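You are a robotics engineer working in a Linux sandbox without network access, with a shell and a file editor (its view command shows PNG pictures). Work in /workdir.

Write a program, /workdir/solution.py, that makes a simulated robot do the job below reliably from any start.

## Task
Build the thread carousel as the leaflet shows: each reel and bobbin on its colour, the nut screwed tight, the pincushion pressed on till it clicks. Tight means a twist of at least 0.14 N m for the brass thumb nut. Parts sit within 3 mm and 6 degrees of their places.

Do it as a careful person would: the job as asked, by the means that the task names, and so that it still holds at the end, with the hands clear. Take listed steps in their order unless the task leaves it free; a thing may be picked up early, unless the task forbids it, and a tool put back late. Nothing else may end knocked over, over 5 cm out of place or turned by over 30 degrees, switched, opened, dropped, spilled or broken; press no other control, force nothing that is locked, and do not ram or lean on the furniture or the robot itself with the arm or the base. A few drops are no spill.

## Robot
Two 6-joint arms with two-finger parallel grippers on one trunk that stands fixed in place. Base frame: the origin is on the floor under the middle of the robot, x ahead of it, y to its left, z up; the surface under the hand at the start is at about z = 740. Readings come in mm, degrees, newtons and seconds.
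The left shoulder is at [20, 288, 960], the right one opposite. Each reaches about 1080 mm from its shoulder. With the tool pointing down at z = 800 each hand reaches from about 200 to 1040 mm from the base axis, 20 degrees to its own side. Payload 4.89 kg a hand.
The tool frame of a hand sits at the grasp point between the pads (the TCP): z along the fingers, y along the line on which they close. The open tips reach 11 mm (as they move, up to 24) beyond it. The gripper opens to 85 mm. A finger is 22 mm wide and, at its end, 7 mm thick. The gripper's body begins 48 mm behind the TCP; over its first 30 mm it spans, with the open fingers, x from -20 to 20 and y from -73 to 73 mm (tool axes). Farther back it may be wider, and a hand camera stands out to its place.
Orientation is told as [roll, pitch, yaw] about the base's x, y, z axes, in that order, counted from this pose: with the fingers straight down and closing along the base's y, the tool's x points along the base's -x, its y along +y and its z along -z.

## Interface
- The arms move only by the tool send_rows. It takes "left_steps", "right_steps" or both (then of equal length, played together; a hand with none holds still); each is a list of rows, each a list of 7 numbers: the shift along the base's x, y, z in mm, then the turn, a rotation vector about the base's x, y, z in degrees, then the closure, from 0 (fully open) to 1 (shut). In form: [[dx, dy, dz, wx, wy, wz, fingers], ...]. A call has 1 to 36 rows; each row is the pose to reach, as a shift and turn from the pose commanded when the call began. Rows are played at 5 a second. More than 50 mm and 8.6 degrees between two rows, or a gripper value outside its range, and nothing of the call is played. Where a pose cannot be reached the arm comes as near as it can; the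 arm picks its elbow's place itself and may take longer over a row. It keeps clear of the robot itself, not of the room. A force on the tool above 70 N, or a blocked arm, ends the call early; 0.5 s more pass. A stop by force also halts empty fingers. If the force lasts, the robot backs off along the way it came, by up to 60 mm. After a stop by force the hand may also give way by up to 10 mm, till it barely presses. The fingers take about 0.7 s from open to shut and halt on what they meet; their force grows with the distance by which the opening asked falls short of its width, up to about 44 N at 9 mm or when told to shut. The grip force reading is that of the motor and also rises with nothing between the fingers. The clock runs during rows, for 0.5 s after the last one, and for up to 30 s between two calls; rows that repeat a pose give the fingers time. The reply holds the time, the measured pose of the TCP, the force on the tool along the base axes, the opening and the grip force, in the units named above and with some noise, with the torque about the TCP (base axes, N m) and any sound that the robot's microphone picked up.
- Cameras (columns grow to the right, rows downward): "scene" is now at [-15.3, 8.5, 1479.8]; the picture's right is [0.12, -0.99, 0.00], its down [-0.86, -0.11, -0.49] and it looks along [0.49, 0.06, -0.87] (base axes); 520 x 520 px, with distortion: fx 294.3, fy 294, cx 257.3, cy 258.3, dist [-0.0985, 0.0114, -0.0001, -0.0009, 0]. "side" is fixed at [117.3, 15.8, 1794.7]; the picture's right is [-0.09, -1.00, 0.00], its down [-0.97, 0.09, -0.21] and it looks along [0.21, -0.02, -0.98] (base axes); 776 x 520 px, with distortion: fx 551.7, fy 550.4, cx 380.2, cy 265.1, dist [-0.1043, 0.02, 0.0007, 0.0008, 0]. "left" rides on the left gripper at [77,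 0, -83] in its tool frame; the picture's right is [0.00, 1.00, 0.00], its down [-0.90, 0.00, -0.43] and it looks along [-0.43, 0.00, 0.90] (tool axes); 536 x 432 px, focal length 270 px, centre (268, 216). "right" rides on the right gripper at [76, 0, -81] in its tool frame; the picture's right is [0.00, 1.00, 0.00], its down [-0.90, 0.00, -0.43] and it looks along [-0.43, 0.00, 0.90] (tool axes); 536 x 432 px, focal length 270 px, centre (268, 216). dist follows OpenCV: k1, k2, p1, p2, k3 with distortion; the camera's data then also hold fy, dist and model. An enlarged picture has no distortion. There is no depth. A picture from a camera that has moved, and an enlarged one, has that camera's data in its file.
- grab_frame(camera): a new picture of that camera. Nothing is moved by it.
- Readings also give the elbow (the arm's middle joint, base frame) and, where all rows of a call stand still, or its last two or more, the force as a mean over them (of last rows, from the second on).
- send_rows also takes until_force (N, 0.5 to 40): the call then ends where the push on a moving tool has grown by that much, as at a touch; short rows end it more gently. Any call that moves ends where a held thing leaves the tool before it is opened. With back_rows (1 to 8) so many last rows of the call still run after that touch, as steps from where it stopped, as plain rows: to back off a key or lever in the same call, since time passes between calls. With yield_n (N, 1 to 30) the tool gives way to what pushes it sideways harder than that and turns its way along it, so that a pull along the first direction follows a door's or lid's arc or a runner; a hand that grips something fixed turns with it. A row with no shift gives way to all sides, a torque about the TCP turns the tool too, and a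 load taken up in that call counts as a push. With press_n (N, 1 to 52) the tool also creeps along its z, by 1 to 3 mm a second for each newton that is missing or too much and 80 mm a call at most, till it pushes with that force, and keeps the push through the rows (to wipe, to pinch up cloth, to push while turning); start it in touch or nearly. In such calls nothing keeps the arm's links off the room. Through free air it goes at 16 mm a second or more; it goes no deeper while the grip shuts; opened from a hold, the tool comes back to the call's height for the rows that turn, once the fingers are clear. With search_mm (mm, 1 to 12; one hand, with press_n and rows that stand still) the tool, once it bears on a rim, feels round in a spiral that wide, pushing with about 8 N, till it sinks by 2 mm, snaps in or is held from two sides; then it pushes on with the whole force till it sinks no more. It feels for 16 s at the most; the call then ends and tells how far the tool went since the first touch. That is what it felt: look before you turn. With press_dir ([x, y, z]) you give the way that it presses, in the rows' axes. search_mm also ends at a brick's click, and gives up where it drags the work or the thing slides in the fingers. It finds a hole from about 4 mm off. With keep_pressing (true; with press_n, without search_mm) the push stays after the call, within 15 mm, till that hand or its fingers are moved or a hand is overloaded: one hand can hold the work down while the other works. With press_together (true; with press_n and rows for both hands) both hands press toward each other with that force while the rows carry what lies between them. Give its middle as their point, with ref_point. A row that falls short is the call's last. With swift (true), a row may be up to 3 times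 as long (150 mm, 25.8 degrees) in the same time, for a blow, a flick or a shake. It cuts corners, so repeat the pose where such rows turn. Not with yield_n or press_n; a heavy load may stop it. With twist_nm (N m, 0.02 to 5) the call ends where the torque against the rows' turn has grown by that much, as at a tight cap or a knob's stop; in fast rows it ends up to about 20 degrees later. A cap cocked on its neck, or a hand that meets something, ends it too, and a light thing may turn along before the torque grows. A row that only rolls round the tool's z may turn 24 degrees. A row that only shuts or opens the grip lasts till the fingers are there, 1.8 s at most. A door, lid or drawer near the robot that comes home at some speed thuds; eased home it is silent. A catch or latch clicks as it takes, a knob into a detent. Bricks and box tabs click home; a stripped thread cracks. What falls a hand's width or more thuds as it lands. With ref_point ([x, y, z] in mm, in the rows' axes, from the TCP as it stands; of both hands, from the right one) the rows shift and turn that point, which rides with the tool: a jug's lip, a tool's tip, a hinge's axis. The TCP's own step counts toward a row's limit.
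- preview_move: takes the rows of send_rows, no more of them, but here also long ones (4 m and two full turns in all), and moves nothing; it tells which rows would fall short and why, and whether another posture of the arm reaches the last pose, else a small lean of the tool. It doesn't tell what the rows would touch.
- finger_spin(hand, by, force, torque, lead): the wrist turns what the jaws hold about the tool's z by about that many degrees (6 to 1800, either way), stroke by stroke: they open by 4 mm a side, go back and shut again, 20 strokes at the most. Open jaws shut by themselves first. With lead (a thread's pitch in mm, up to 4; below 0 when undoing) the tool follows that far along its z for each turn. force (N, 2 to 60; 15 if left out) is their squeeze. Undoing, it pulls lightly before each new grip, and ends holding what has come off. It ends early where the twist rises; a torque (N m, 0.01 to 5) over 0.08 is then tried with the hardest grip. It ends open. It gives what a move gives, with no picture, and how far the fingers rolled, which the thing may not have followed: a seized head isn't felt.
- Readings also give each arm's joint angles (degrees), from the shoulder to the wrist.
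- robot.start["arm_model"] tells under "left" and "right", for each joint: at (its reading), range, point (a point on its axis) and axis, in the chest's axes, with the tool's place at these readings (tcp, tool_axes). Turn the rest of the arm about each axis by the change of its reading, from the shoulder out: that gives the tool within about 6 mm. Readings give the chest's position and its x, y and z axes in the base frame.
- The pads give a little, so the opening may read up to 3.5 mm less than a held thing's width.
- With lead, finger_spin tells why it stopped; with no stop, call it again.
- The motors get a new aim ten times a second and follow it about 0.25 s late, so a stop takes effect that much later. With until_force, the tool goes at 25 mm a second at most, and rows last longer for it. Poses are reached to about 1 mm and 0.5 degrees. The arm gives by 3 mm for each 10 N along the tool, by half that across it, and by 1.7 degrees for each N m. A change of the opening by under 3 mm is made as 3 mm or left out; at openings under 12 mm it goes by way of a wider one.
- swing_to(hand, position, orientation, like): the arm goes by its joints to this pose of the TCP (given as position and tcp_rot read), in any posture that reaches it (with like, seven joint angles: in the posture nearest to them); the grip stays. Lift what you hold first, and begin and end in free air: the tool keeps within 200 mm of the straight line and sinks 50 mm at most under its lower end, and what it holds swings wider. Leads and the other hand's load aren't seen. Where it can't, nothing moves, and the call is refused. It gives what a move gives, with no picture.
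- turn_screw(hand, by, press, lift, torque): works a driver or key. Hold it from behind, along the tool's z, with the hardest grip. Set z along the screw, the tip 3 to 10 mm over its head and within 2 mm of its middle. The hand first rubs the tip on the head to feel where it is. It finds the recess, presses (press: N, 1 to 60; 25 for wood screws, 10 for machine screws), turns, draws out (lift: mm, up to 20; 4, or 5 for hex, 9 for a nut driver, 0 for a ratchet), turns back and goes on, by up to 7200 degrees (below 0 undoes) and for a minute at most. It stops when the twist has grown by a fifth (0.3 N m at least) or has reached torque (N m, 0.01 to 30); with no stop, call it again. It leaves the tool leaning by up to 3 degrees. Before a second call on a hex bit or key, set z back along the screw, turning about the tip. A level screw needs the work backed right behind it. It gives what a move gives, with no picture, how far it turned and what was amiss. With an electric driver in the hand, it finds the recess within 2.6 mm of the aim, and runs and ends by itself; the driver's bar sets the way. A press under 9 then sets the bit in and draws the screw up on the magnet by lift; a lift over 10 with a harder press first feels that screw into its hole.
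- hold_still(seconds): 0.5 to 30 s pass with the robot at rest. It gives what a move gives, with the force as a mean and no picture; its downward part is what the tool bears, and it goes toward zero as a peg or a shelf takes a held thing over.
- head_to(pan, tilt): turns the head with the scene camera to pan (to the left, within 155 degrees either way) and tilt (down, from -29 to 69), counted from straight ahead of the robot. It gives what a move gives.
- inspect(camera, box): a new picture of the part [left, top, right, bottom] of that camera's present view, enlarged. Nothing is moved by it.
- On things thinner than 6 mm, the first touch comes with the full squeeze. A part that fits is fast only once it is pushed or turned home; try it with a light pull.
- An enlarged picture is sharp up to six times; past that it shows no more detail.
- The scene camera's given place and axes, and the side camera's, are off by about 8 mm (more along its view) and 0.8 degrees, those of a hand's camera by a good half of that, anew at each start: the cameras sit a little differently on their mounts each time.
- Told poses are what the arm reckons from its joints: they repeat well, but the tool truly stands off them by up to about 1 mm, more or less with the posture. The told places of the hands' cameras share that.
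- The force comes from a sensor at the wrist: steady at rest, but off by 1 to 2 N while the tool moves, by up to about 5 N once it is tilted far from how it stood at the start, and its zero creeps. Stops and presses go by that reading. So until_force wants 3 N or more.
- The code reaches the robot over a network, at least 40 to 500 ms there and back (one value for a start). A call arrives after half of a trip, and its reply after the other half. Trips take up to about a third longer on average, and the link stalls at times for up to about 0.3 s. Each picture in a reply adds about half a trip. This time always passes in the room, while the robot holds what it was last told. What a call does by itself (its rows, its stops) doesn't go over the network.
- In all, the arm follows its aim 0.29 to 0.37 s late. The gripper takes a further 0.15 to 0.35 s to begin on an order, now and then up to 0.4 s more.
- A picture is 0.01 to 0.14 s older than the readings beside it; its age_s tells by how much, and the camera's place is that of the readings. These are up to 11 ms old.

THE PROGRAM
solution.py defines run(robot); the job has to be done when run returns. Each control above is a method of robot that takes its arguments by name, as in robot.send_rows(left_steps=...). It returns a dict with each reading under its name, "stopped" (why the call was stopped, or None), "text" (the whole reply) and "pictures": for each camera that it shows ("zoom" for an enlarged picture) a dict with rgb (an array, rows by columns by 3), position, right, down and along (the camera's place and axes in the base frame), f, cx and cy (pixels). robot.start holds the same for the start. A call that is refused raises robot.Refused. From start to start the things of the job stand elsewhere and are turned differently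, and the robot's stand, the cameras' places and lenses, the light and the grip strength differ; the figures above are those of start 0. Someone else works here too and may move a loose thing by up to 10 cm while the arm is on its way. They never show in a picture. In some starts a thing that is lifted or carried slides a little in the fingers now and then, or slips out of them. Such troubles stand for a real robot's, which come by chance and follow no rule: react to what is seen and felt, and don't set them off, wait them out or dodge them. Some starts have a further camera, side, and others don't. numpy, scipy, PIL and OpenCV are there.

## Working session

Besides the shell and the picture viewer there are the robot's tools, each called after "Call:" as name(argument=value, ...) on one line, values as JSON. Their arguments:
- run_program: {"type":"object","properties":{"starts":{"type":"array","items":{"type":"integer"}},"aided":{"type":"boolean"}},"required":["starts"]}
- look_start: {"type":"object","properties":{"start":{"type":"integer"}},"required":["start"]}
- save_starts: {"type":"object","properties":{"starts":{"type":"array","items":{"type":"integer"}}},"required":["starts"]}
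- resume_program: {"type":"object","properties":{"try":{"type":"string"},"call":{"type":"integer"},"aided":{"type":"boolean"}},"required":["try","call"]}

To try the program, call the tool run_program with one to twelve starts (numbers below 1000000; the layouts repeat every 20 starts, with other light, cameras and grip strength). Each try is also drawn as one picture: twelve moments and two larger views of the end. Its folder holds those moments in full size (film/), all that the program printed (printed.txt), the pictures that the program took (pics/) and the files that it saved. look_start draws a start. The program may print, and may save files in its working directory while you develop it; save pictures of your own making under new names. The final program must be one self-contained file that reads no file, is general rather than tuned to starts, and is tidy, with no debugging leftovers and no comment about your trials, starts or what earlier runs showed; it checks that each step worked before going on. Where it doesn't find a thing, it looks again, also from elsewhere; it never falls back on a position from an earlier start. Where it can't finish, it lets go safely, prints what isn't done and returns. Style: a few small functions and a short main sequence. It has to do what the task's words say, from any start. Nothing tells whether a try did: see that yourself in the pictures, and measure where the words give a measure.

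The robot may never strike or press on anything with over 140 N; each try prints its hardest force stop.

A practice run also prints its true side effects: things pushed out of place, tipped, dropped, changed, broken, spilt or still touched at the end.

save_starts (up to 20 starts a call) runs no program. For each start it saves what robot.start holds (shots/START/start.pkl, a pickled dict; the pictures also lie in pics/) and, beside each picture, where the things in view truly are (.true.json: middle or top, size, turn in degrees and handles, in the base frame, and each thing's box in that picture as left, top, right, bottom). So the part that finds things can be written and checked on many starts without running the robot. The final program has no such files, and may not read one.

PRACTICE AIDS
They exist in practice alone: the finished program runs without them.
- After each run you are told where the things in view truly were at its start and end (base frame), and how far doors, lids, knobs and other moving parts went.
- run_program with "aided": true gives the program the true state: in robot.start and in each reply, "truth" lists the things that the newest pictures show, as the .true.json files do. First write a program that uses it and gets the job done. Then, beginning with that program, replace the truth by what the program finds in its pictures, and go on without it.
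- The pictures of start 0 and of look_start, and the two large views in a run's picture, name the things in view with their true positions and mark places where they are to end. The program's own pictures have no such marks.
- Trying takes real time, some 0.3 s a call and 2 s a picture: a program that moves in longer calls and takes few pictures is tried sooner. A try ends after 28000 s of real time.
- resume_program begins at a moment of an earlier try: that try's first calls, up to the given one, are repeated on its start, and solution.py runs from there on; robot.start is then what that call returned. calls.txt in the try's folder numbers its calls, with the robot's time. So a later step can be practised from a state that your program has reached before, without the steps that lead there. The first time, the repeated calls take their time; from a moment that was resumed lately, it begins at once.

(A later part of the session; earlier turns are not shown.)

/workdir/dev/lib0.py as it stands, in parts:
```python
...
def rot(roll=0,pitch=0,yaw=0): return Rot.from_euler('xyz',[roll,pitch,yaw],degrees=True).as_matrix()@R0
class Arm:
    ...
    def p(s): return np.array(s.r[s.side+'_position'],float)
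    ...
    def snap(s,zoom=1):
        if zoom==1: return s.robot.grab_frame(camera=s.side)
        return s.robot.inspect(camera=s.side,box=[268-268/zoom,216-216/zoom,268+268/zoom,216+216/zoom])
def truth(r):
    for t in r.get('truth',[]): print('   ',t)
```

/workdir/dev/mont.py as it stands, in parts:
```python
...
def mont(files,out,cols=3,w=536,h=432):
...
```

View /tmp/a.png

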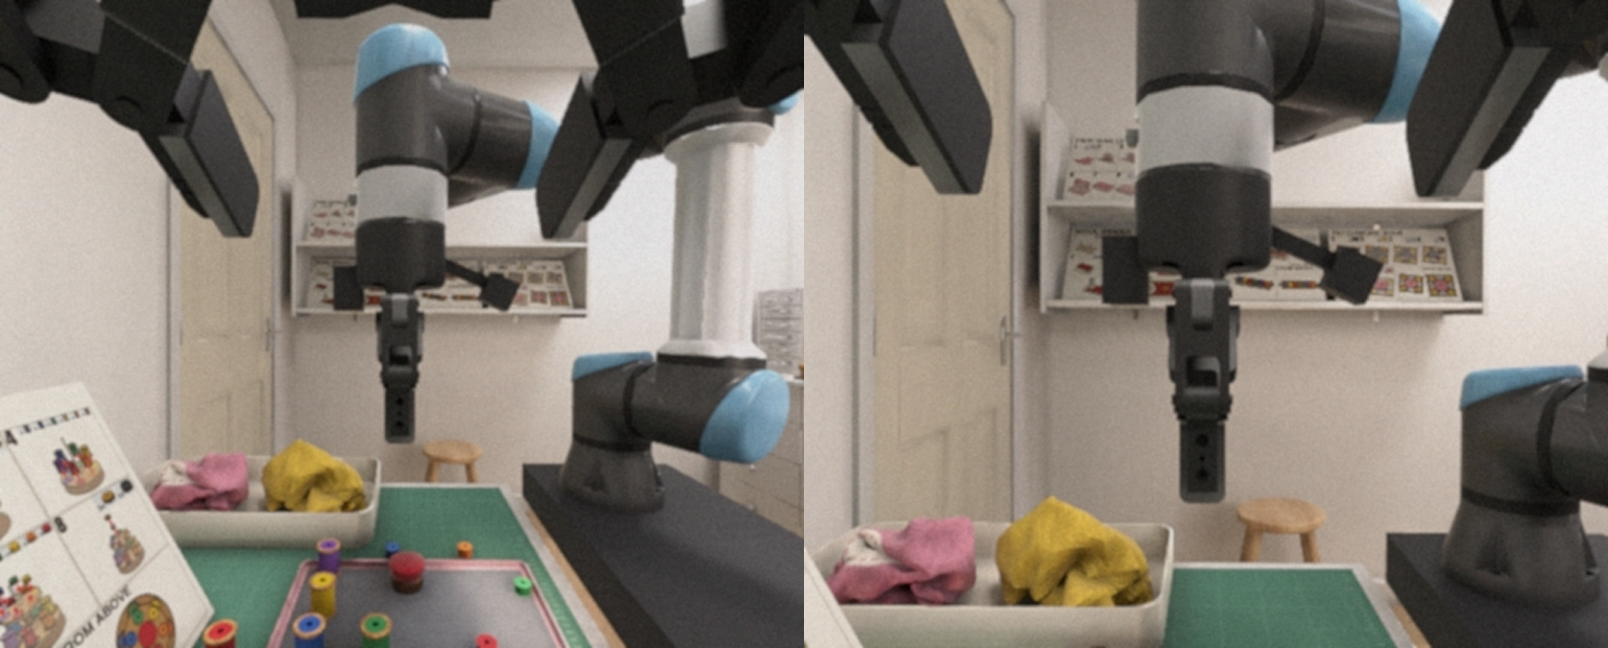

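View /workdir/runs/003_start0/film.png

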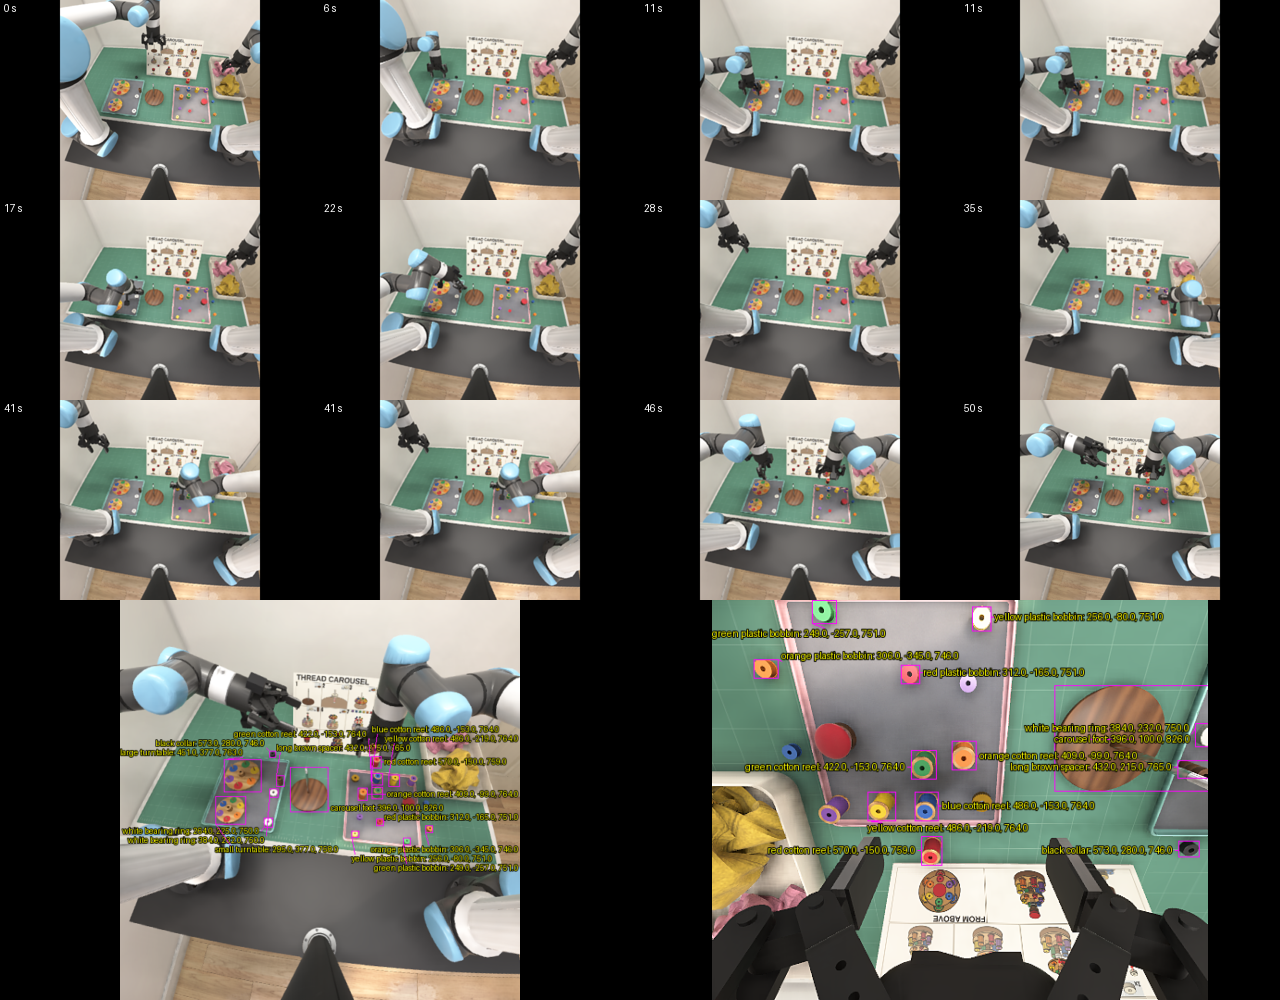

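```bash
cd /workdir; cat > /tmp/m.py <<'E'
import pickle, json, numpy as np, cv2
for i in range(20):
    s=pickle.load(open(f'shots/{i}/start.pkl','rb'))
    th={}
    for c in s['pictures']:
        for t in json.load(open(f'shots/{i}/pics/000_{c}.true.json'))['things']:
            th[(t['name'],tuple(t['centre']))]=t
    T=list(th.values())
    f=[t for t in T if 'foot' in t['name']][0]
    lt=[t for t in T if 'turnt' in t['name']]
    Lp=np.array([t['centre'][:2] for t in T if any(k in t['name'] for k in('ring','collar','spacer'))])-f['centre'][:2]
    Rp=np.array([t['centre'][:2] for t in T if any(k in t['name'] for k in('reel','bobbin'))])-f['centre'][:2]
    P=np.array([t['centre'][:2] for t in T]); r=np.array([t['size'][0]/2 for t in T])
    D=np.linalg.norm(P[:,None]-P,axis=2)-r[:,None]-r+np.eye(len(P))*999
    print(i,len(T),f['centre'][:2],f['foot_top_z'],[(t['centre'][:2],t['yaw'],t['size'][0]) for t in lt],'L',Lp.min(0),Lp.max(0),'R',Rp.min(0),Rp.max(0),'gap',D.min().round(),set(t['tilt'] for t in T))
# rectified scene views
ims=[]
for i in range(20):
    s=pickle.load(open(f'shots/{i}/start.pkl','rb')); p=s['pictures']['side']
    X,Y=np.meshgrid(np.arange(950,150,-3.),np.arange(700,-800,-3.),indexing='ij')
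    Q=np.stack([X,Y,X*0+740],-1)-p['position']
    z=Q@p['along'];u=Q@p['right']/z;v=Q@p['down']/z; r2=u*u+v*v; k=1+p['dist'][0]*r2+p['dist'][1]*r2*r2
    im=cv2.remap(p['rgb'],(u*k*p['f']+p['cx']).astype('f4'),(v*k*p['fy']+p['cy']).astype('f4'),1)
    cv2.putText(im,str(i),(5,20),0,.7,(255,0,0),2); ims.append(im)
cv2.imwrite('/tmp/a.png',np.vstack([np.hstack(ims[i:i+4]) for i in range(0,20,4)])[...,::-1])
E
python3 /tmp/m.py
```

```text
0 16 [396.0, 100.0] [740.0, 913.0] [([451.0, 377.0], -90.0, 143.0), ([295.0, 377.0], -90.0, 107.0)] L [-132.  115.] [177. 180.] R [-147. -445.] [ 174. -180.] gap 25.0 {0}
1 16 [402.0, 58.0] [740.0, 913.0] [([470.0, 382.0], -90.0, 143.0), ([324.0, 411.0], -174.0, 107.0)] L [-78. 164.] [127. 242.] R [-157. -320.] [ 162. -133.] gap 18.0 {0}
2 16 [407.0, 31.0] [740.0, 913.0] [([451.0, 327.0], -90.0, 143.0), ([295.0, 327.0], -90.0, 107.0)] L [-163.  135.] [123. 191.] R [-140. -410.] [ 166. -178.] gap 30.0 {0}
3 16 [457.0, 138.0] [740.0, 913.0] [([501.0, 427.0], -90.0, 143.0), ([347.0, 447.0], 167.0, 107.0)] L [-95. 123.] [155. 162.] R [-157. -432.] [  94. -193.] gap 21.0 {0}
4 16 [468.0, 127.0] [740.0, 913.0] [([501.0, 427.0], -90.0, 143.0), ([345.0, 427.0], -90.0, 107.0)] L [-141.  148.] [105. 170.] R [-171. -424.] [ 128. -151.] gap 27.0 {0}
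5 16 [667.0, 131.0] [740.0, 913.0] [([701.0, 427.0], -90.0, 143.0), ([556.0, 420.0], -173.0, 107.0)] L [-116.  156.] [158. 234.] R [-123. -366.] [ 162. -164.] gap 20.0 {0}
6 16 [666.0, 139.0] [740.0, 913.0] [([701.0, 427.0], -90.0, 143.0), ([545.0, 427.0], -90.0, 107.0)] L [-139.  128.] [180. 222.] R [-168. -438.] [  85. -176.] gap 30.0 {0}
7 16 [518.0, 139.0] [740.0, 913.0] [([546.0, 429.0], -93.0, 143.0), ([390.0, 435.0], -93.0, 107.0)] L [-152.  136.] [165. 278.] R [-145. -337.] [ 139. -162.] gap 23.0 {0}
8 16 [446.0, -11.0] [740.0, 913.0] [([501.0, 277.0], -90.0, 143.0), ([345.0, 277.0], -90.0, 107.0)] L [-93. 134.] [164. 203.] R [-113. -434.] [ 178. -199.] gap 17.0 {0}
9 16 [395.0, 124.0] [740.0, 913.0] [([463.0, 431.0], -86.0, 143.0), ([308.0, 422.0], -86.0, 107.0)] L [-119.  158.] [124. 205.] R [-149. -421.] [ 177. -149.] gap 30.0 {0}
10 16 [775.0, 127.0] [740.0, 913.0] [([801.0, 427.0], -90.0, 143.0), ([633.0, 439.0], -2.0, 107.0)] L [-181.  167.] [ 38. 191.] R [-168. -416.] [ 141. -164.] gap 18.0 {0}
11 16 [512.0, -20.0] [740.0, 913.0] [([551.0, 277.0], -90.0, 143.0), ([395.0, 277.0], -90.0, 107.0)] L [-138.  139.] [ 99. 200.] R [-165. -426.] [ 158. -153.] gap 31.0 {0}
12 16 [449.0, 121.0] [740.0, 913.0] [([501.0, 427.0], -90.0, 143.0), ([337.0, 445.0], 147.0, 107.0)] L [-122.  169.] [183. 203.] R [-148. -392.] [ 169. -141.] gap 26.0 {0}
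13 16 [566.0, 125.0] [740.0, 913.0] [([601.0, 427.0], -90.0, 143.0), ([440.0, 461.0], 175.0, 107.0)] L [-134.  162.] [108. 201.] R [-157. -418.] [ 162. -145.] gap 18.0 {0}
14 16 [564.0, 137.0] [740.0, 913.0] [([601.0, 427.0], -90.0, 143.0), ([450.0, 391.0], -1.0, 107.0)] L [-137.  130.] [158. 224.] R [-147. -429.] [ 153. -168.] gap 23.0 {0}
15 16 [410.0, 98.0] [740.0, 913.0] [([451.0, 377.0], -90.0, 143.0), ([295.0, 377.0], -90.0, 107.0)] L [-133.  118.] [114. 174.] R [-133. -444.] [ 150. -202.] gap 20.0 {0}
16 16 [444.0, 134.0] [740.0, 913.0] [([501.0, 427.0], -90.0, 143.0), ([345.0, 427.0], -90.0, 107.0)] L [-85. 142.] [ 99. 193.] R [-144. -430.] [ 177. -171.] gap 19.0 {0}
17 16 [449.0, 9.0] [740.0, 913.0] [([501.0, 327.0], -90.0, 143.0), ([350.0, 338.0], 95.0, 107.0)] L [-119.  164.] [181. 215.] R [-134. -401.] [ 171. -145.] gap 19.0 {0}
18 16 [410.0, 30.0] [740.0, 913.0] [([451.0, 327.0], -90.0, 143.0), ([295.0, 327.0], -90.0, 107.0)] L [-109.  151.] [153. 212.] R [-162. -418.] [ 170. -162.] gap 18.0 {0}
19 16 [542.0, 123.0] [740.0, 913.0] [([601.0, 427.0], -90.0, 143.0), ([445.0, 427.0], -90.0, 107.0)] L [-147.  152.] [188. 277.] R [-147. -292.] [ 175. -160.] gap 19.0 {0}
```

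View /tmp/a.png

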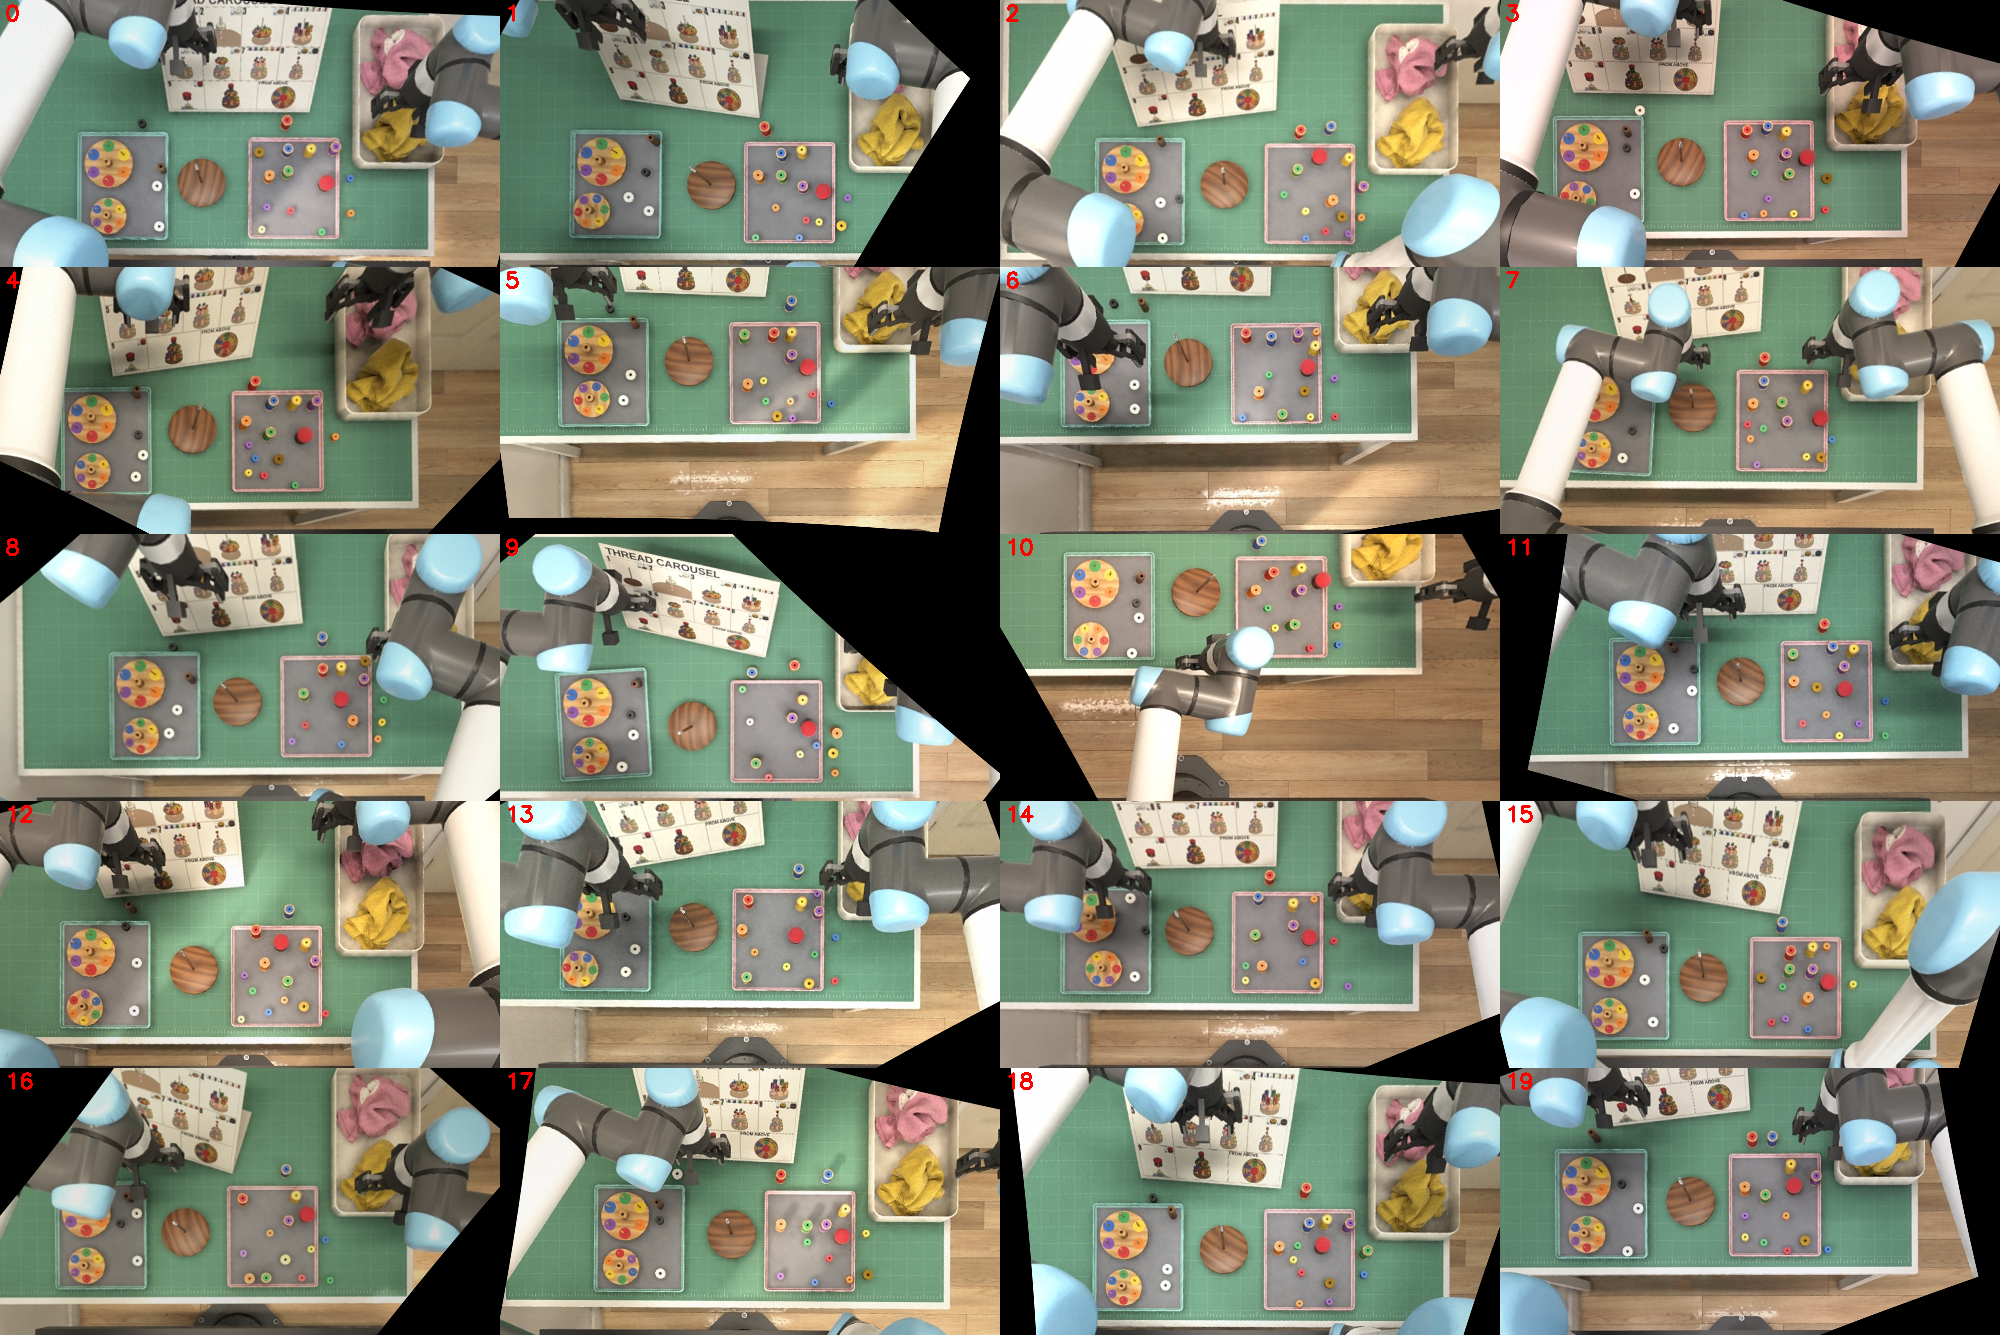

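```bash
cd /workdir/dev && python3 - <<'E'
import pickle
for i in (0,5,10):
    s=pickle.load(open(f'../shots/{i}/start.pkl','rb'))
    print(s['arm_model']['right']['point'],s['arm_model']['right']['at'], s['pictures']['left']['f'], s['pictures']['right']['f'], s['pictures']['left']['rgb'].shape)
E
cat > e2.py <<'E'
def pose(target,dist,tilt,yaw):
    R=rot(0,25.5-tilt,yaw)
    along=R@np.array([-.43,0,.903]); cam=np.array(target)-along*dist
    return cam-R@np.array([77,0,-83.]),R
def both(robot,arms,poses):
    D=[(np.array(p)-a.p,Rot.from_matrix(R@a.R.T).as_rotvec(degrees=True)) for a,(p,R) in zip(arms,poses)]
    n=int(max(max(np.ceil(np.linalg.norm(d)/45),np.ceil(np.linalg.norm(w)/8)) for d,w in D))
    kw={a.side+'_steps':[[float(v) for v in [*(d*min(k,n)/n),*(w*min(k,n)/n),a.g]] for k in range(1,n+2)] for a,(d,w) in zip(arms,D)}
    r=robot.send_rows(**kw)
    for a,(p,R) in zip(arms,poses):
        a.r=r
        e=np.linalg.norm(a.p-p)
        if e>2: print('short',a.side,e,r['stopped'])
def run(robot):
    L,Rr=Arm(robot,'left'),Arm(robot,'right'); A=[L,Rr]
    F=np.array([t for t in robot.start['truth'] if 'foot' in t['name']][0]['centre']); F[2]=740
    both(robot,A,[([*a.p[:2],1100],rot()) for a in A])
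    both(robot,A,[([400,s*520,1100],rot()) for s in (1,-1)])
    robot.grab_frame(camera='scene')
    T=[]
    for yaw,tilt,dx in ((0,12,-20),(75,38,0),(0,25.5,60),(-75,38,0)):
        both(robot,A,[pose(F+[dx,y,0],360,tilt,yaw) for y in (260,-290)])
        for a in A: T.append(a.snap().get('truth'))
    pickle.dump(T,open('truth.pkl','wb'))
E
cat lib0.py e2.py > ../solution.py
```

```text
[[60.0, -420.0, 0.0], [86.3, -284.5, 0.0], [86.3, -284.5, 0.0], [13.0, -403.8, 422.1], [367.4, -472.5, 269.2], [391.5, -347.8, 269.2], [489.6, -367.0, 169.1]] [-10.98, -6.65, 0.0, 119.62, 112.9, 90.07, -11.01] 270.5 270.5 (432, 536, 3)
[[60.0, -420.0, 0.0], [72.4, -282.6, 0.0], [72.4, -282.6, 0.0], [142.8, -420.5, 416.9], [518.8, -454.5, 311.5], [530.3, -328.0, 311.5], [629.9, -337.1, 211.5]] [-5.17, 11.19, 0.0, 94.41, 105.61, 90.03, -5.17] 270.5 270.5 (432, 536, 3)
[[60.0, -420.0, 0.0], [76.5, -283.0, 0.0], [76.5, -283.0, 0.0], [191.3, -428.7, 404.2], [568.7, -474.1, 308.6], [583.9, -348.1, 308.6], [683.3, -360.3, 208.8]] [-6.86, 18.01, 0.0, 86.11, 104.2, 90.19, -6.87] 270.5 270.5 (432, 536, 3)
```

Call:
run_program(starts=[0,5,10,17], aided=true)

```text
start 0: the program ran to its end; ended at 20 s after 15 calls; force stops 0; side effects: none; picture: runs/004_start0/film.png
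truly, at the start (base frame, mm): carousel foot middle [396.0, 100.0, 826.0], turned -10.0 degrees; white bearing ring middle [264.0, 225.0, 750.0], turned 79.0 degrees; large turntable middle [451.0, 377.0, 763.0], turned -90.0 degrees; long brown spacer middle [432.0, 215.0, 765.0], turned 116.0 degrees; white bearing ring middle [384.0, 232.0, 750.0], turned -40.0 degrees; small turntable middle [295.0, 377.0, 758.0], turned -90.0 degrees; black collar middle [573.0, 280.0, 746.0], turned -118.0 degrees; red cotton reel middle [570.0, -150.0, 759.0], turned 39.0 degrees; red plastic bobbin middle [312.0, -165.0, 751.0], turned -10.0 degrees; orange cotton reel middle [409.0, -99.0, 764.0], turned -2.0 degrees; orange plastic bobbin middle [306.0, -345.0, 746.0], turned 6.0 degrees; yellow cotton reel middle [486.0, -219.0, 764.0], turned -90.0 degrees; yellow plastic bobbin middle [256.0, -80.0, 751.0], turned -11.0 degrees; green cotton reel middle [422.0, -153.0, 764.0], turned -90.0 degrees; green plastic bobbin middle [249.0, -257.0, 751.0], turned 56.0 degrees; blue cotton reel middle [486.0, -153.0, 764.0], turned -90.0 degrees
truly, at the end (base frame, mm): carousel foot middle [396.0, 100.0, 826.0], turned -10.0 degrees; white bearing ring middle [264.0, 225.0, 750.0], turned 79.0 degrees; large turntable middle [451.0, 377.0, 763.0], turned -90.0 degrees; long brown spacer middle [432.0, 215.0, 765.0], turned 116.0 degrees; white bearing ring middle [384.0, 232.0, 750.0], turned -40.0 degrees; small turntable middle [295.0, 377.0, 758.0], turned -90.0 degrees; black collar middle [573.0, 280.0, 746.0], turned -118.0 degrees; red cotton reel middle [570.0, -150.0, 759.0], turned 39.0 degrees; red plastic bobbin middle [312.0, -165.0, 751.0], turned -10.0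 degrees; orange cotton reel middle [409.0, -99.0, 764.0], turned -2.0 degrees; orange plastic bobbin middle [306.0, -345.0, 746.0], turned 6.0 degrees; yellow cotton reel middle [486.0, -219.0, 764.0], turned -90.0 degrees; yellow plastic bobbin middle [256.0, -80.0, 751.0], turned -11.0 degrees; green cotton reel middle [422.0, -153.0, 764.0], turned -90.0 degrees; green plastic bobbin middle [249.0, -257.0, 751.0], turned 56.0 degrees; blue cotton reel middle [486.0, -153.0, 764.0], turned -90.0 degrees

start 5: the program ran to its end; ended at 17 s after 15 calls; force stops 0; side effects: none; picture: runs/004_start5/film.png
truly, at the start (base frame, mm): carousel foot middle [667.0, 131.0, 826.0], turned -94.0 degrees; white bearing ring middle [551.0, 325.0, 750.0], turned 96.0 degrees; large turntable middle [701.0, 427.0, 763.0], turned -90.0 degrees; long brown spacer middle [775.0, 287.0, 765.0], turned 86.0 degrees; white bearing ring middle [626.0, 303.0, 750.0], turned -116.0 degrees; small turntable middle [556.0, 420.0, 758.0], turned -173.0 degrees; black collar middle [825.0, 365.0, 746.0], turned 41.0 degrees; red cotton reel middle [735.0, -118.0, 764.0], turned 30.0 degrees; red plastic bobbin middle [565.0, -235.0, 751.0], turned -107.0 degrees; orange cotton reel middle [589.0, -41.0, 764.0], turned -100.0 degrees; orange plastic bobbin middle [544.0, -169.0, 751.0], turned 20.0 degrees; yellow cotton reel middle [736.0, -169.0, 764.0], turned -90.0 degrees; yellow plastic bobbin middle [605.0, -90.0, 751.0], turned 171.0 degrees; green cotton reel middle [731.0, -33.0, 764.0], turned -93.0 degrees; green plastic bobbin middle [545.0, -96.0, 751.0], turned 62.0 degrees; blue cotton reel middle [829.0, -170.0, 759.0], turned -71.0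 degrees
truly, at the end (base frame, mm): carousel foot middle [667.0, 131.0, 826.0], turned -94.0 degrees; white bearing ring middle [551.0, 325.0, 750.0], turned 96.0 degrees; large turntable middle [701.0, 427.0, 763.0], turned -90.0 degrees; long brown spacer middle [775.0, 287.0, 765.0], turned 86.0 degrees; white bearing ring middle [626.0, 303.0, 750.0], turned -116.0 degrees; small turntable middle [556.0, 420.0, 758.0], turned -173.0 degrees; black collar middle [825.0, 365.0, 746.0], turned 41.0 degrees; red cotton reel middle [735.0, -118.0, 764.0], turned 30.0 degrees; red plastic bobbin middle [565.0, -235.0, 751.0], turned -107.0 degrees; orange cotton reel middle [589.0, -41.0, 764.0], turned -100.0 degrees; orange plastic bobbin middle [544.0, -169.0, 751.0], turned 20.0 degrees; yellow cotton reel middle [736.0, -169.0, 764.0], turned -90.0 degrees; yellow plastic bobbin middle [605.0, -90.0, 751.0], turned 171.0 degrees; green cotton reel middle [731.0, -33.0, 764.0], turned -93.0 degrees; green plastic bobbin middle [545.0, -96.0, 751.0], turned 62.0 degrees; blue cotton reel middle [829.0, -170.0, 759.0], turned -71.0 degrees

start 10: the program ran to its end; ended at 21 s after 15 calls; force stops 0; side effects: none; picture: runs/004_start10/film.png
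truly, at the start (base frame, mm): carousel foot middle [775.0, 127.0, 826.0], turned -107.0 degrees; white bearing ring middle [594.0, 318.0, 750.0], turned -13.0 degrees; large turntable middle [801.0, 427.0, 763.0], turned -90.0 degrees; long brown spacer middle [813.0, 294.0, 765.0], turned -42.0 degrees; white bearing ring middle [699.0, 297.0, 750.0], turned -90.0 degrees; small turntable middle [633.0, 439.0, 758.0], turned -2.0 degrees; black collar middle [743.0, 304.0, 751.0], turned -104.0 degrees; red cotton reel middle [824.0, -89.0, 764.0], turned -156.0 degrees; red plastic bobbin middle [607.0, -208.0, 751.0], turned -17.0 degrees; orange cotton reel middle [772.0, -37.0, 764.0], turned -90.0 degrees; orange plastic bobbin middle [674.0, -289.0, 746.0], turned 157.0 degrees; yellow cotton reel middle [836.0, -169.0, 764.0], turned -90.0 degrees; yellow plastic bobbin middle [667.0, -104.0, 751.0], turned 84.0 degrees; green cotton reel middle [672.0, -149.0, 764.0], turned -176.0 degrees; green plastic bobbin middle [726.0, -83.0, 751.0], turned -19.0 degrees; blue cotton reel middle [916.0, -56.0, 759.0], turned -133.0 degrees
truly, at the end (base frame, mm): carousel foot middle [775.0, 127.0, 826.0], turned -107.0 degrees; white bearing ring middle [594.0, 318.0, 750.0], turned -13.0 degrees; large turntable middle [801.0, 427.0, 763.0], turned -90.0 degrees; long brown spacer middle [813.0, 294.0, 765.0], turned -42.0 degrees; white bearing ring middle [699.0, 297.0, 750.0], turned -90.0 degrees; small turntable middle [633.0, 439.0, 758.0], turned -2.0 degrees; black collar middle [743.0, 304.0, 751.0], turned -104.0 degrees; red cotton reel middle [824.0, -89.0, 764.0], turned -156.0 degrees; red plastic bobbin middle [607.0, -208.0, 751.0], turned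 -17.0 degrees; orange cotton reel middle [772.0, -37.0, 764.0], turned -90.0 degrees; orange plastic bobbin middle [674.0, -289.0, 746.0], turned 157.0 degrees; yellow cotton reel middle [836.0, -169.0, 764.0], turned -90.0 degrees; yellow plastic bobbin middle [667.0, -104.0, 751.0], turned 84.0 degrees; green cotton reel middle [672.0, -149.0, 764.0], turned -176.0 degrees; green plastic bobbin middle [726.0, -83.0, 751.0], turned -19.0 degrees; blue cotton reel middle [916.0, -56.0, 759.0], turned -133.0 degrees

start 17: the program ran to its end; ended at 17 s after 15 calls; force stops 0; side effects: none; picture: runs/004_start17/film.png
truly, at the start (base frame, mm): carousel foot middle [449.0, 9.0, 826.0], turned -87.0 degrees; white bearing ring middle [330.0, 220.0, 750.0], turned 47.0 degrees; large turntable middle [501.0, 327.0, 763.0], turned -90.0 degrees; long brown spacer middle [533.0, 224.0, 765.0], turned 59.0 degrees; white bearing ring middle [630.0, 173.0, 745.0], turned 78.0 degrees; small turntable middle [350.0, 338.0, 758.0], turned 95.0 degrees; black collar middle [489.0, 224.0, 751.0], turned 39.0 degrees; red cotton reel middle [618.0, -136.0, 759.0], turned -11.0 degrees; red plastic bobbin middle [378.0, -283.0, 751.0], turned -25.0 degrees; orange cotton reel middle [472.0, -137.0, 764.0], turned -90.0 degrees; orange plastic bobbin middle [315.0, -343.0, 751.0], turned -80.0 degrees; yellow cotton reel middle [517.0, -324.0, 764.0], turned 90.0 degrees; yellow plastic bobbin middle [454.0, -392.0, 746.0], turned -18.0 degrees; green cotton reel middle [469.0, -214.0, 764.0], turned 15.0 degrees; green plastic bobbin middle [426.0, -217.0, 751.0], turned 7.0 degrees; blue cotton reel middle [620.0, -274.0, 759.0], turned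 -67.0 degrees
truly, at the end (base frame, mm): carousel foot middle [449.0, 9.0, 826.0], turned -87.0 degrees; white bearing ring middle [330.0, 220.0, 750.0], turned 47.0 degrees; large turntable middle [501.0, 327.0, 763.0], turned -90.0 degrees; long brown spacer middle [533.0, 224.0, 765.0], turned 59.0 degrees; white bearing ring middle [630.0, 173.0, 745.0], turned 78.0 degrees; small turntable middle [350.0, 338.0, 758.0], turned 95.0 degrees; black collar middle [489.0, 224.0, 751.0], turned 39.0 degrees; red cotton reel middle [618.0, -136.0, 759.0], turned -11.0 degrees; red plastic bobbin middle [378.0, -283.0, 751.0], turned -25.0 degrees; orange cotton reel middle [472.0, -137.0, 764.0], turned -90.0 degrees; orange plastic bobbin middle [315.0, -343.0, 751.0], turned -80.0 degrees; yellow cotton reel middle [517.0, -324.0, 764.0], turned 90.0 degrees; yellow plastic bobbin middle [454.0, -392.0, 746.0], turned -18.0 degrees; green cotton reel middle [469.0, -214.0, 764.0], turned 15.0 degrees; green plastic bobbin middle [426.0, -217.0, 751.0], turned 7.0 degrees; blue cotton reel middle [620.0, -274.0, 759.0], turned -67.0 degrees
```

```bash
cd /workdir; cat > dev/data.py <<'E'
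import cv2,glob,json,os,numpy as np
def load(f):
    p=json.load(open(f[:-4]+'.json')); p={k:(np.array(v) if isinstance(v,list) else v) for k,v in p.items()}
    p['rgb']=cv2.imread(f)[...,::-1].copy(); p['file']=f; return p
def pics(run,cam='*'):
    d=glob.glob(f'/workdir/runs/{run}')[0]
    return sorted(glob.glob(d+f'/pics/*_{cam}.png'),key=lambda f:int(os.path.basename(f).split('_')[0]))
E
cd dev; python3 - <<'E'
from data import *; from mont import mont
fs=[]
for r in ('004_start5','004_start17'): fs+=pics(r,'left')[1:]+pics(r,'right')[1:]
mont(fs,'/tmp/a.png',4,480,387)
E
```

```text
(no output)
```

View /tmp/a.png

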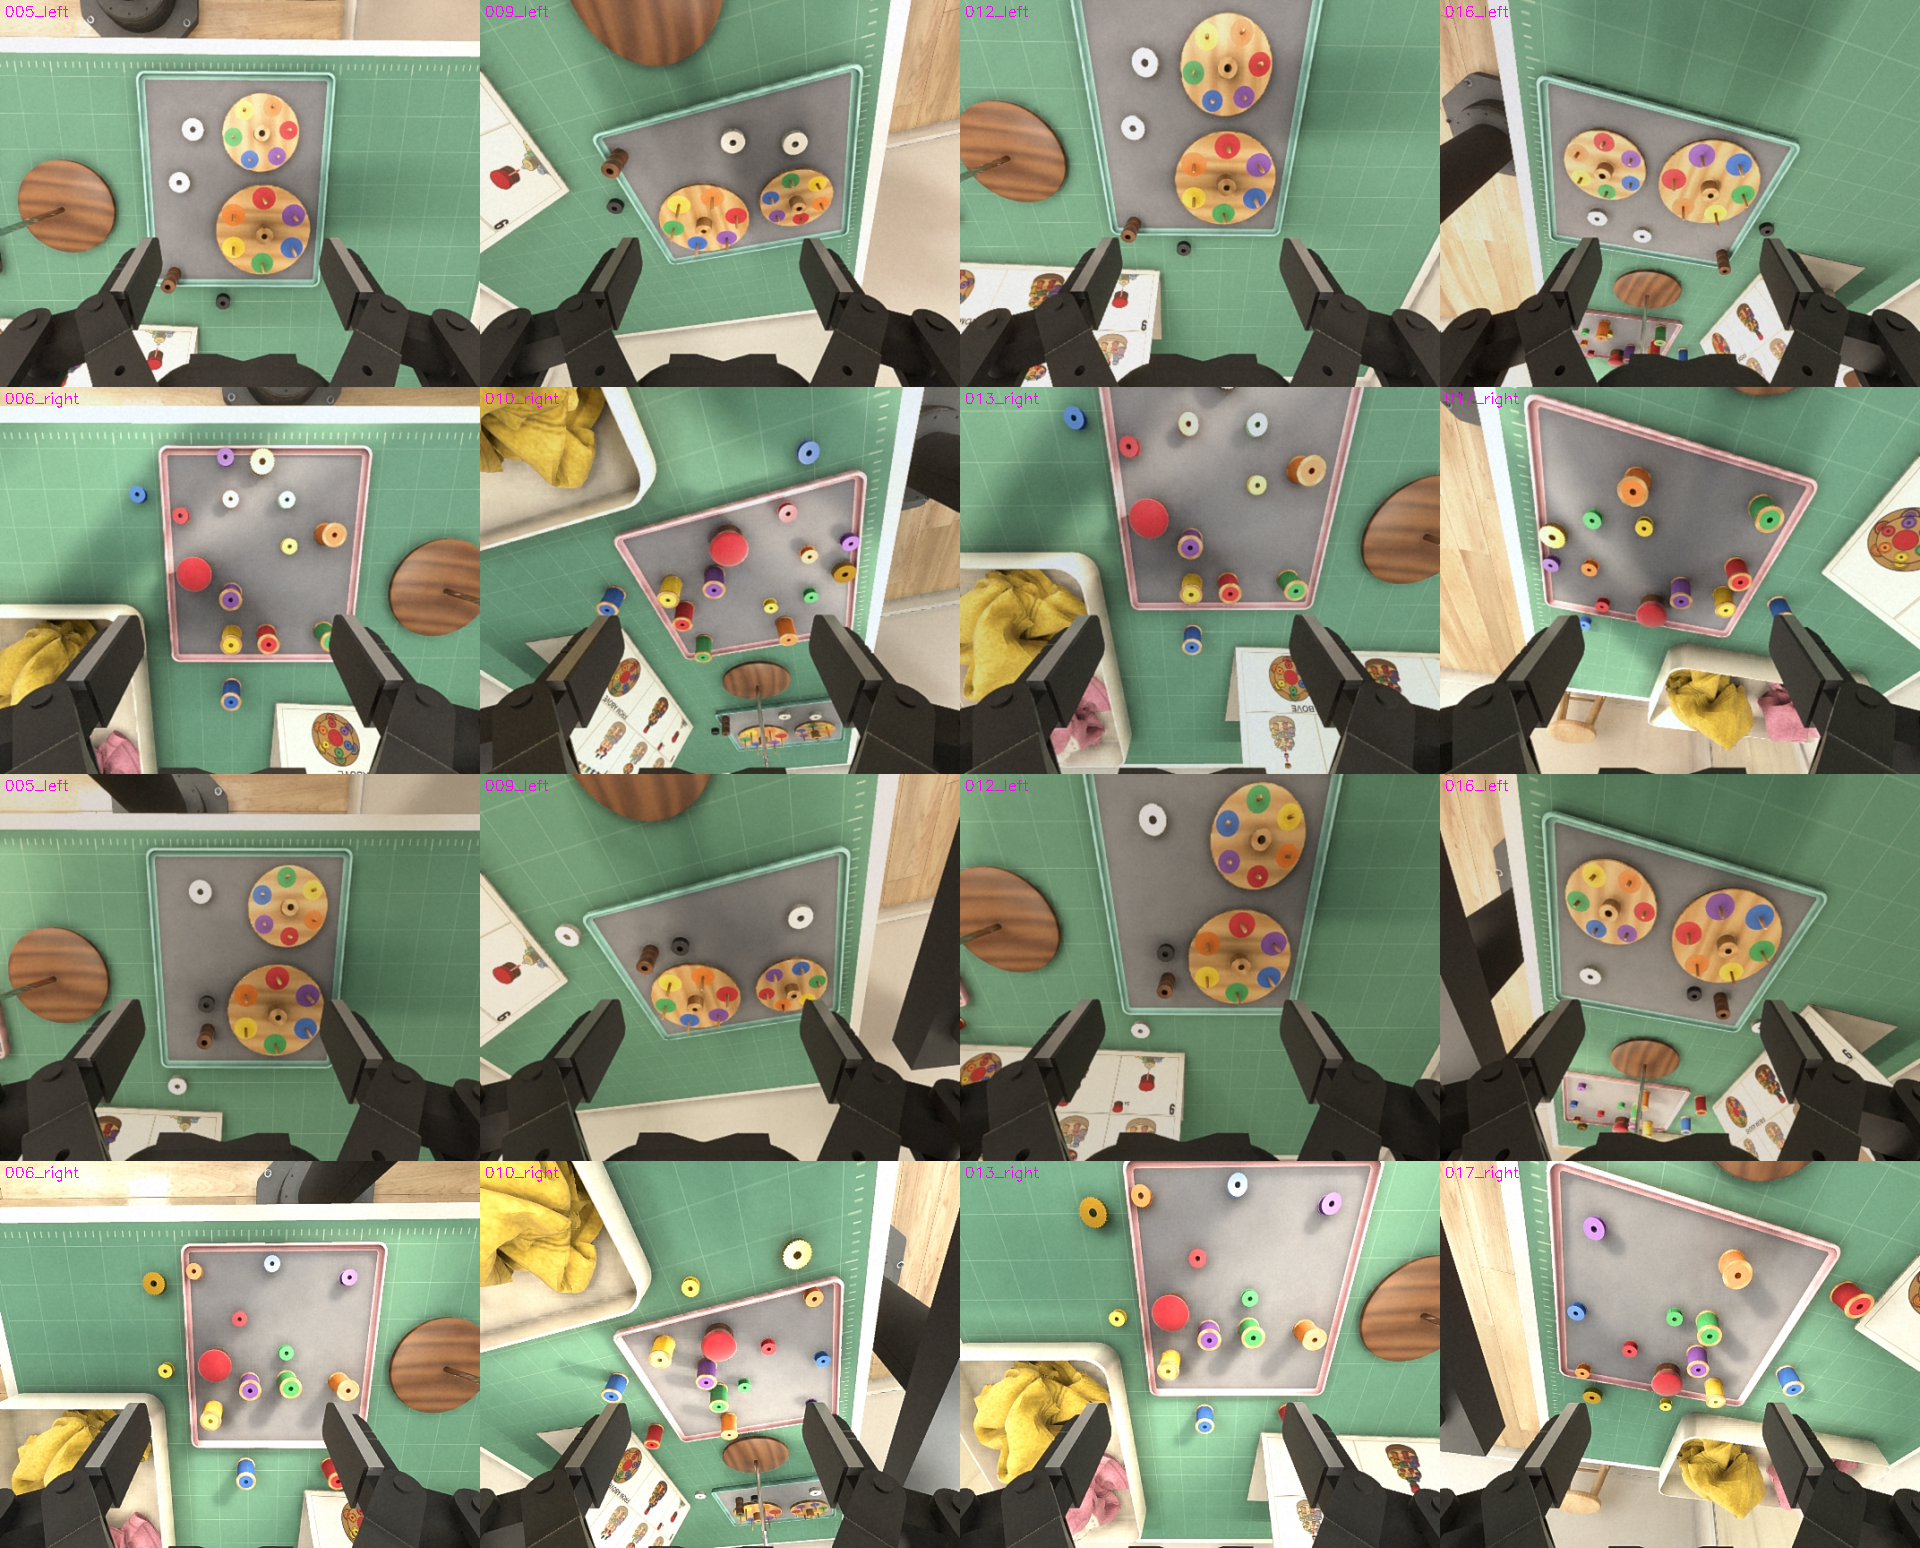

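```bash
cd /workdir/dev; cat > vis.py <<'E'
import numpy as np, cv2
from collections import namedtuple
from scipy.optimize import least_squares
from scipy.spatial.transform import Rotation as Rot
from scipy.ndimage import maximum_filter
Kind=namedtuple('Kind','radius height rings')
KINDS={'ring':Kind(15,10,(15,4.45)),'collar':Kind(12,12,(12,4.45)),'spacer':Kind(11,40,(11,4.45)),
 'nut':Kind(14,14,(13.6,4)),'reel':Kind(14.5,38,(14.5,10.7,3)),'bobbin':Kind(10,12,(10,2.9)),
 'pincushion':Kind(23,30,(23,)),'large':Kind(71.5,8,(71.5,)),'small':Kind(53.5,7,(53.5,))}
class View:
    def __init__(s,pic,fix=np.zeros(6)):
        s.pic=pic; s.rgb=pic['rgb'].astype(np.float32); s.f=pic['f']; s.c=np.array([pic['cx'],pic['cy']])-0.5
        s.mend(fix)
    def mend(s,fix):
        A=Rot.from_matrix(np.array([s.pic[k] for k in('right','down','along')]).T).as_matrix()
        s.pos=s.pic['position']+A@fix[:3]; s.A=A@Rot.from_rotvec(fix[3:],degrees=True).as_matrix()
        return s
    def project(s,P):
        q=(P-s.pos)@s.A
        return q[...,:2]/np.maximum(q[...,2:],1e-3)*s.f+s.c
    def sample(s,P):
        uv=s.project(P).astype(np.float32)
        return cv2.remap(s.rgb,uv[...,0],uv[...,1],cv2.INTER_LINEAR,borderMode=cv2.BORDER_REPLICATE)
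    def slide(s,P,z):
        return s.pos+(P-s.pos)*(z-s.pos[2])/(P[...,2:]-s.pos[2])
def grid(c,half,res):
    t=np.arange(-round(half/res),round(half/res)+1)*res
    X,Y=np.meshgrid(t,t,indexing='ij'); return np.stack([X,Y,0*X],-1)+c
def edges(img,floor=3.):
    img=cv2.GaussianBlur(16*np.sqrt(img+8),(0,0),.7)
    gx=cv2.Sobel(img,-1,0,1)/8; gy=cv2.Sobel(img,-1,1,0)/8
    n=(gx*gx+gy*gy).sum(-1)+floor**2
    return (gx*gx-gy*gy).sum(-1)/n,(2*gx*gy).sum(-1)/n,np.sqrt(n)
def ring_kernel(radii):
    n=int(max(radii))+3; X,Y=np.mgrid[-n:n+1,-n:n+1]; d=np.hypot(X,Y); a=2*np.arctan2(X*0+Y,X)
    w=sum((lambda k:k/k.sum())(np.exp(-((d-r)/.7)**2/2)) for r in radii)/len(radii)
    return (w*np.cos(a)).astype('f4'),(w*np.sin(a)).astype('f4')
def circle_maps(view,c,half,res,kinds,floor_z):
    G=grid(c,half,res); e0,e1,_=edges(view.sample(G)); out={}
    for k in kinds:
        K=KINDS[k]; sc=(view.pos[2]-c[2])/(view.pos[2]-floor_z-K.height)
        k0,k1=ring_kernel([r*sc/res for r in K.rings])
        out[k]=cv2.filter2D(e0,-1,k0)+cv2.filter2D(e1,-1,k1)
    return G,out
E
cat > t1.py <<'E'
from data import *; from vis import *; from mont import mont
import pickle
ims=[]
for r in ('004_start17',):
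  T=pickle.load(open(f'../runs/{r}/truth.pkl','rb'))
  th={(t['name'],tuple(t['centre'])):t for x in T for t in x}
  F=np.array([t for t in th.values() if 'foot' in t['name']][0]['centre'])
  for side,dy in (('left',260),('right',-290)):
    for f in pics(r,side)[1:3]:
        v=View(load(f)); c=np.array([F[0],F[1]+dy,755])
        G,M=circle_maps(v,c,220,1,KINDS,743)
        im=v.sample(G).astype('u1')[...,::-1].copy(); im=cv2.resize(im,None,fx=2,fy=2)
        S=np.array(list(M.values())); best=S.max(0)
        for i,j in np.argwhere((best==maximum_filter(best,15))&(best>.4)):
            o=np.argsort(-S[:,i,j])
            for n in range(2): cv2.putText(im,f'{list(M)[o[n]][:3]}{S[o[n],i,j]:.2f}',(2*j,2*i+14*n),0,.5,(255,0,0),1)
        ims.append(im)
mont(ims,'/tmp/a.png',2,800,800)
E
python3 t1.py
```

```text
(no output)
```

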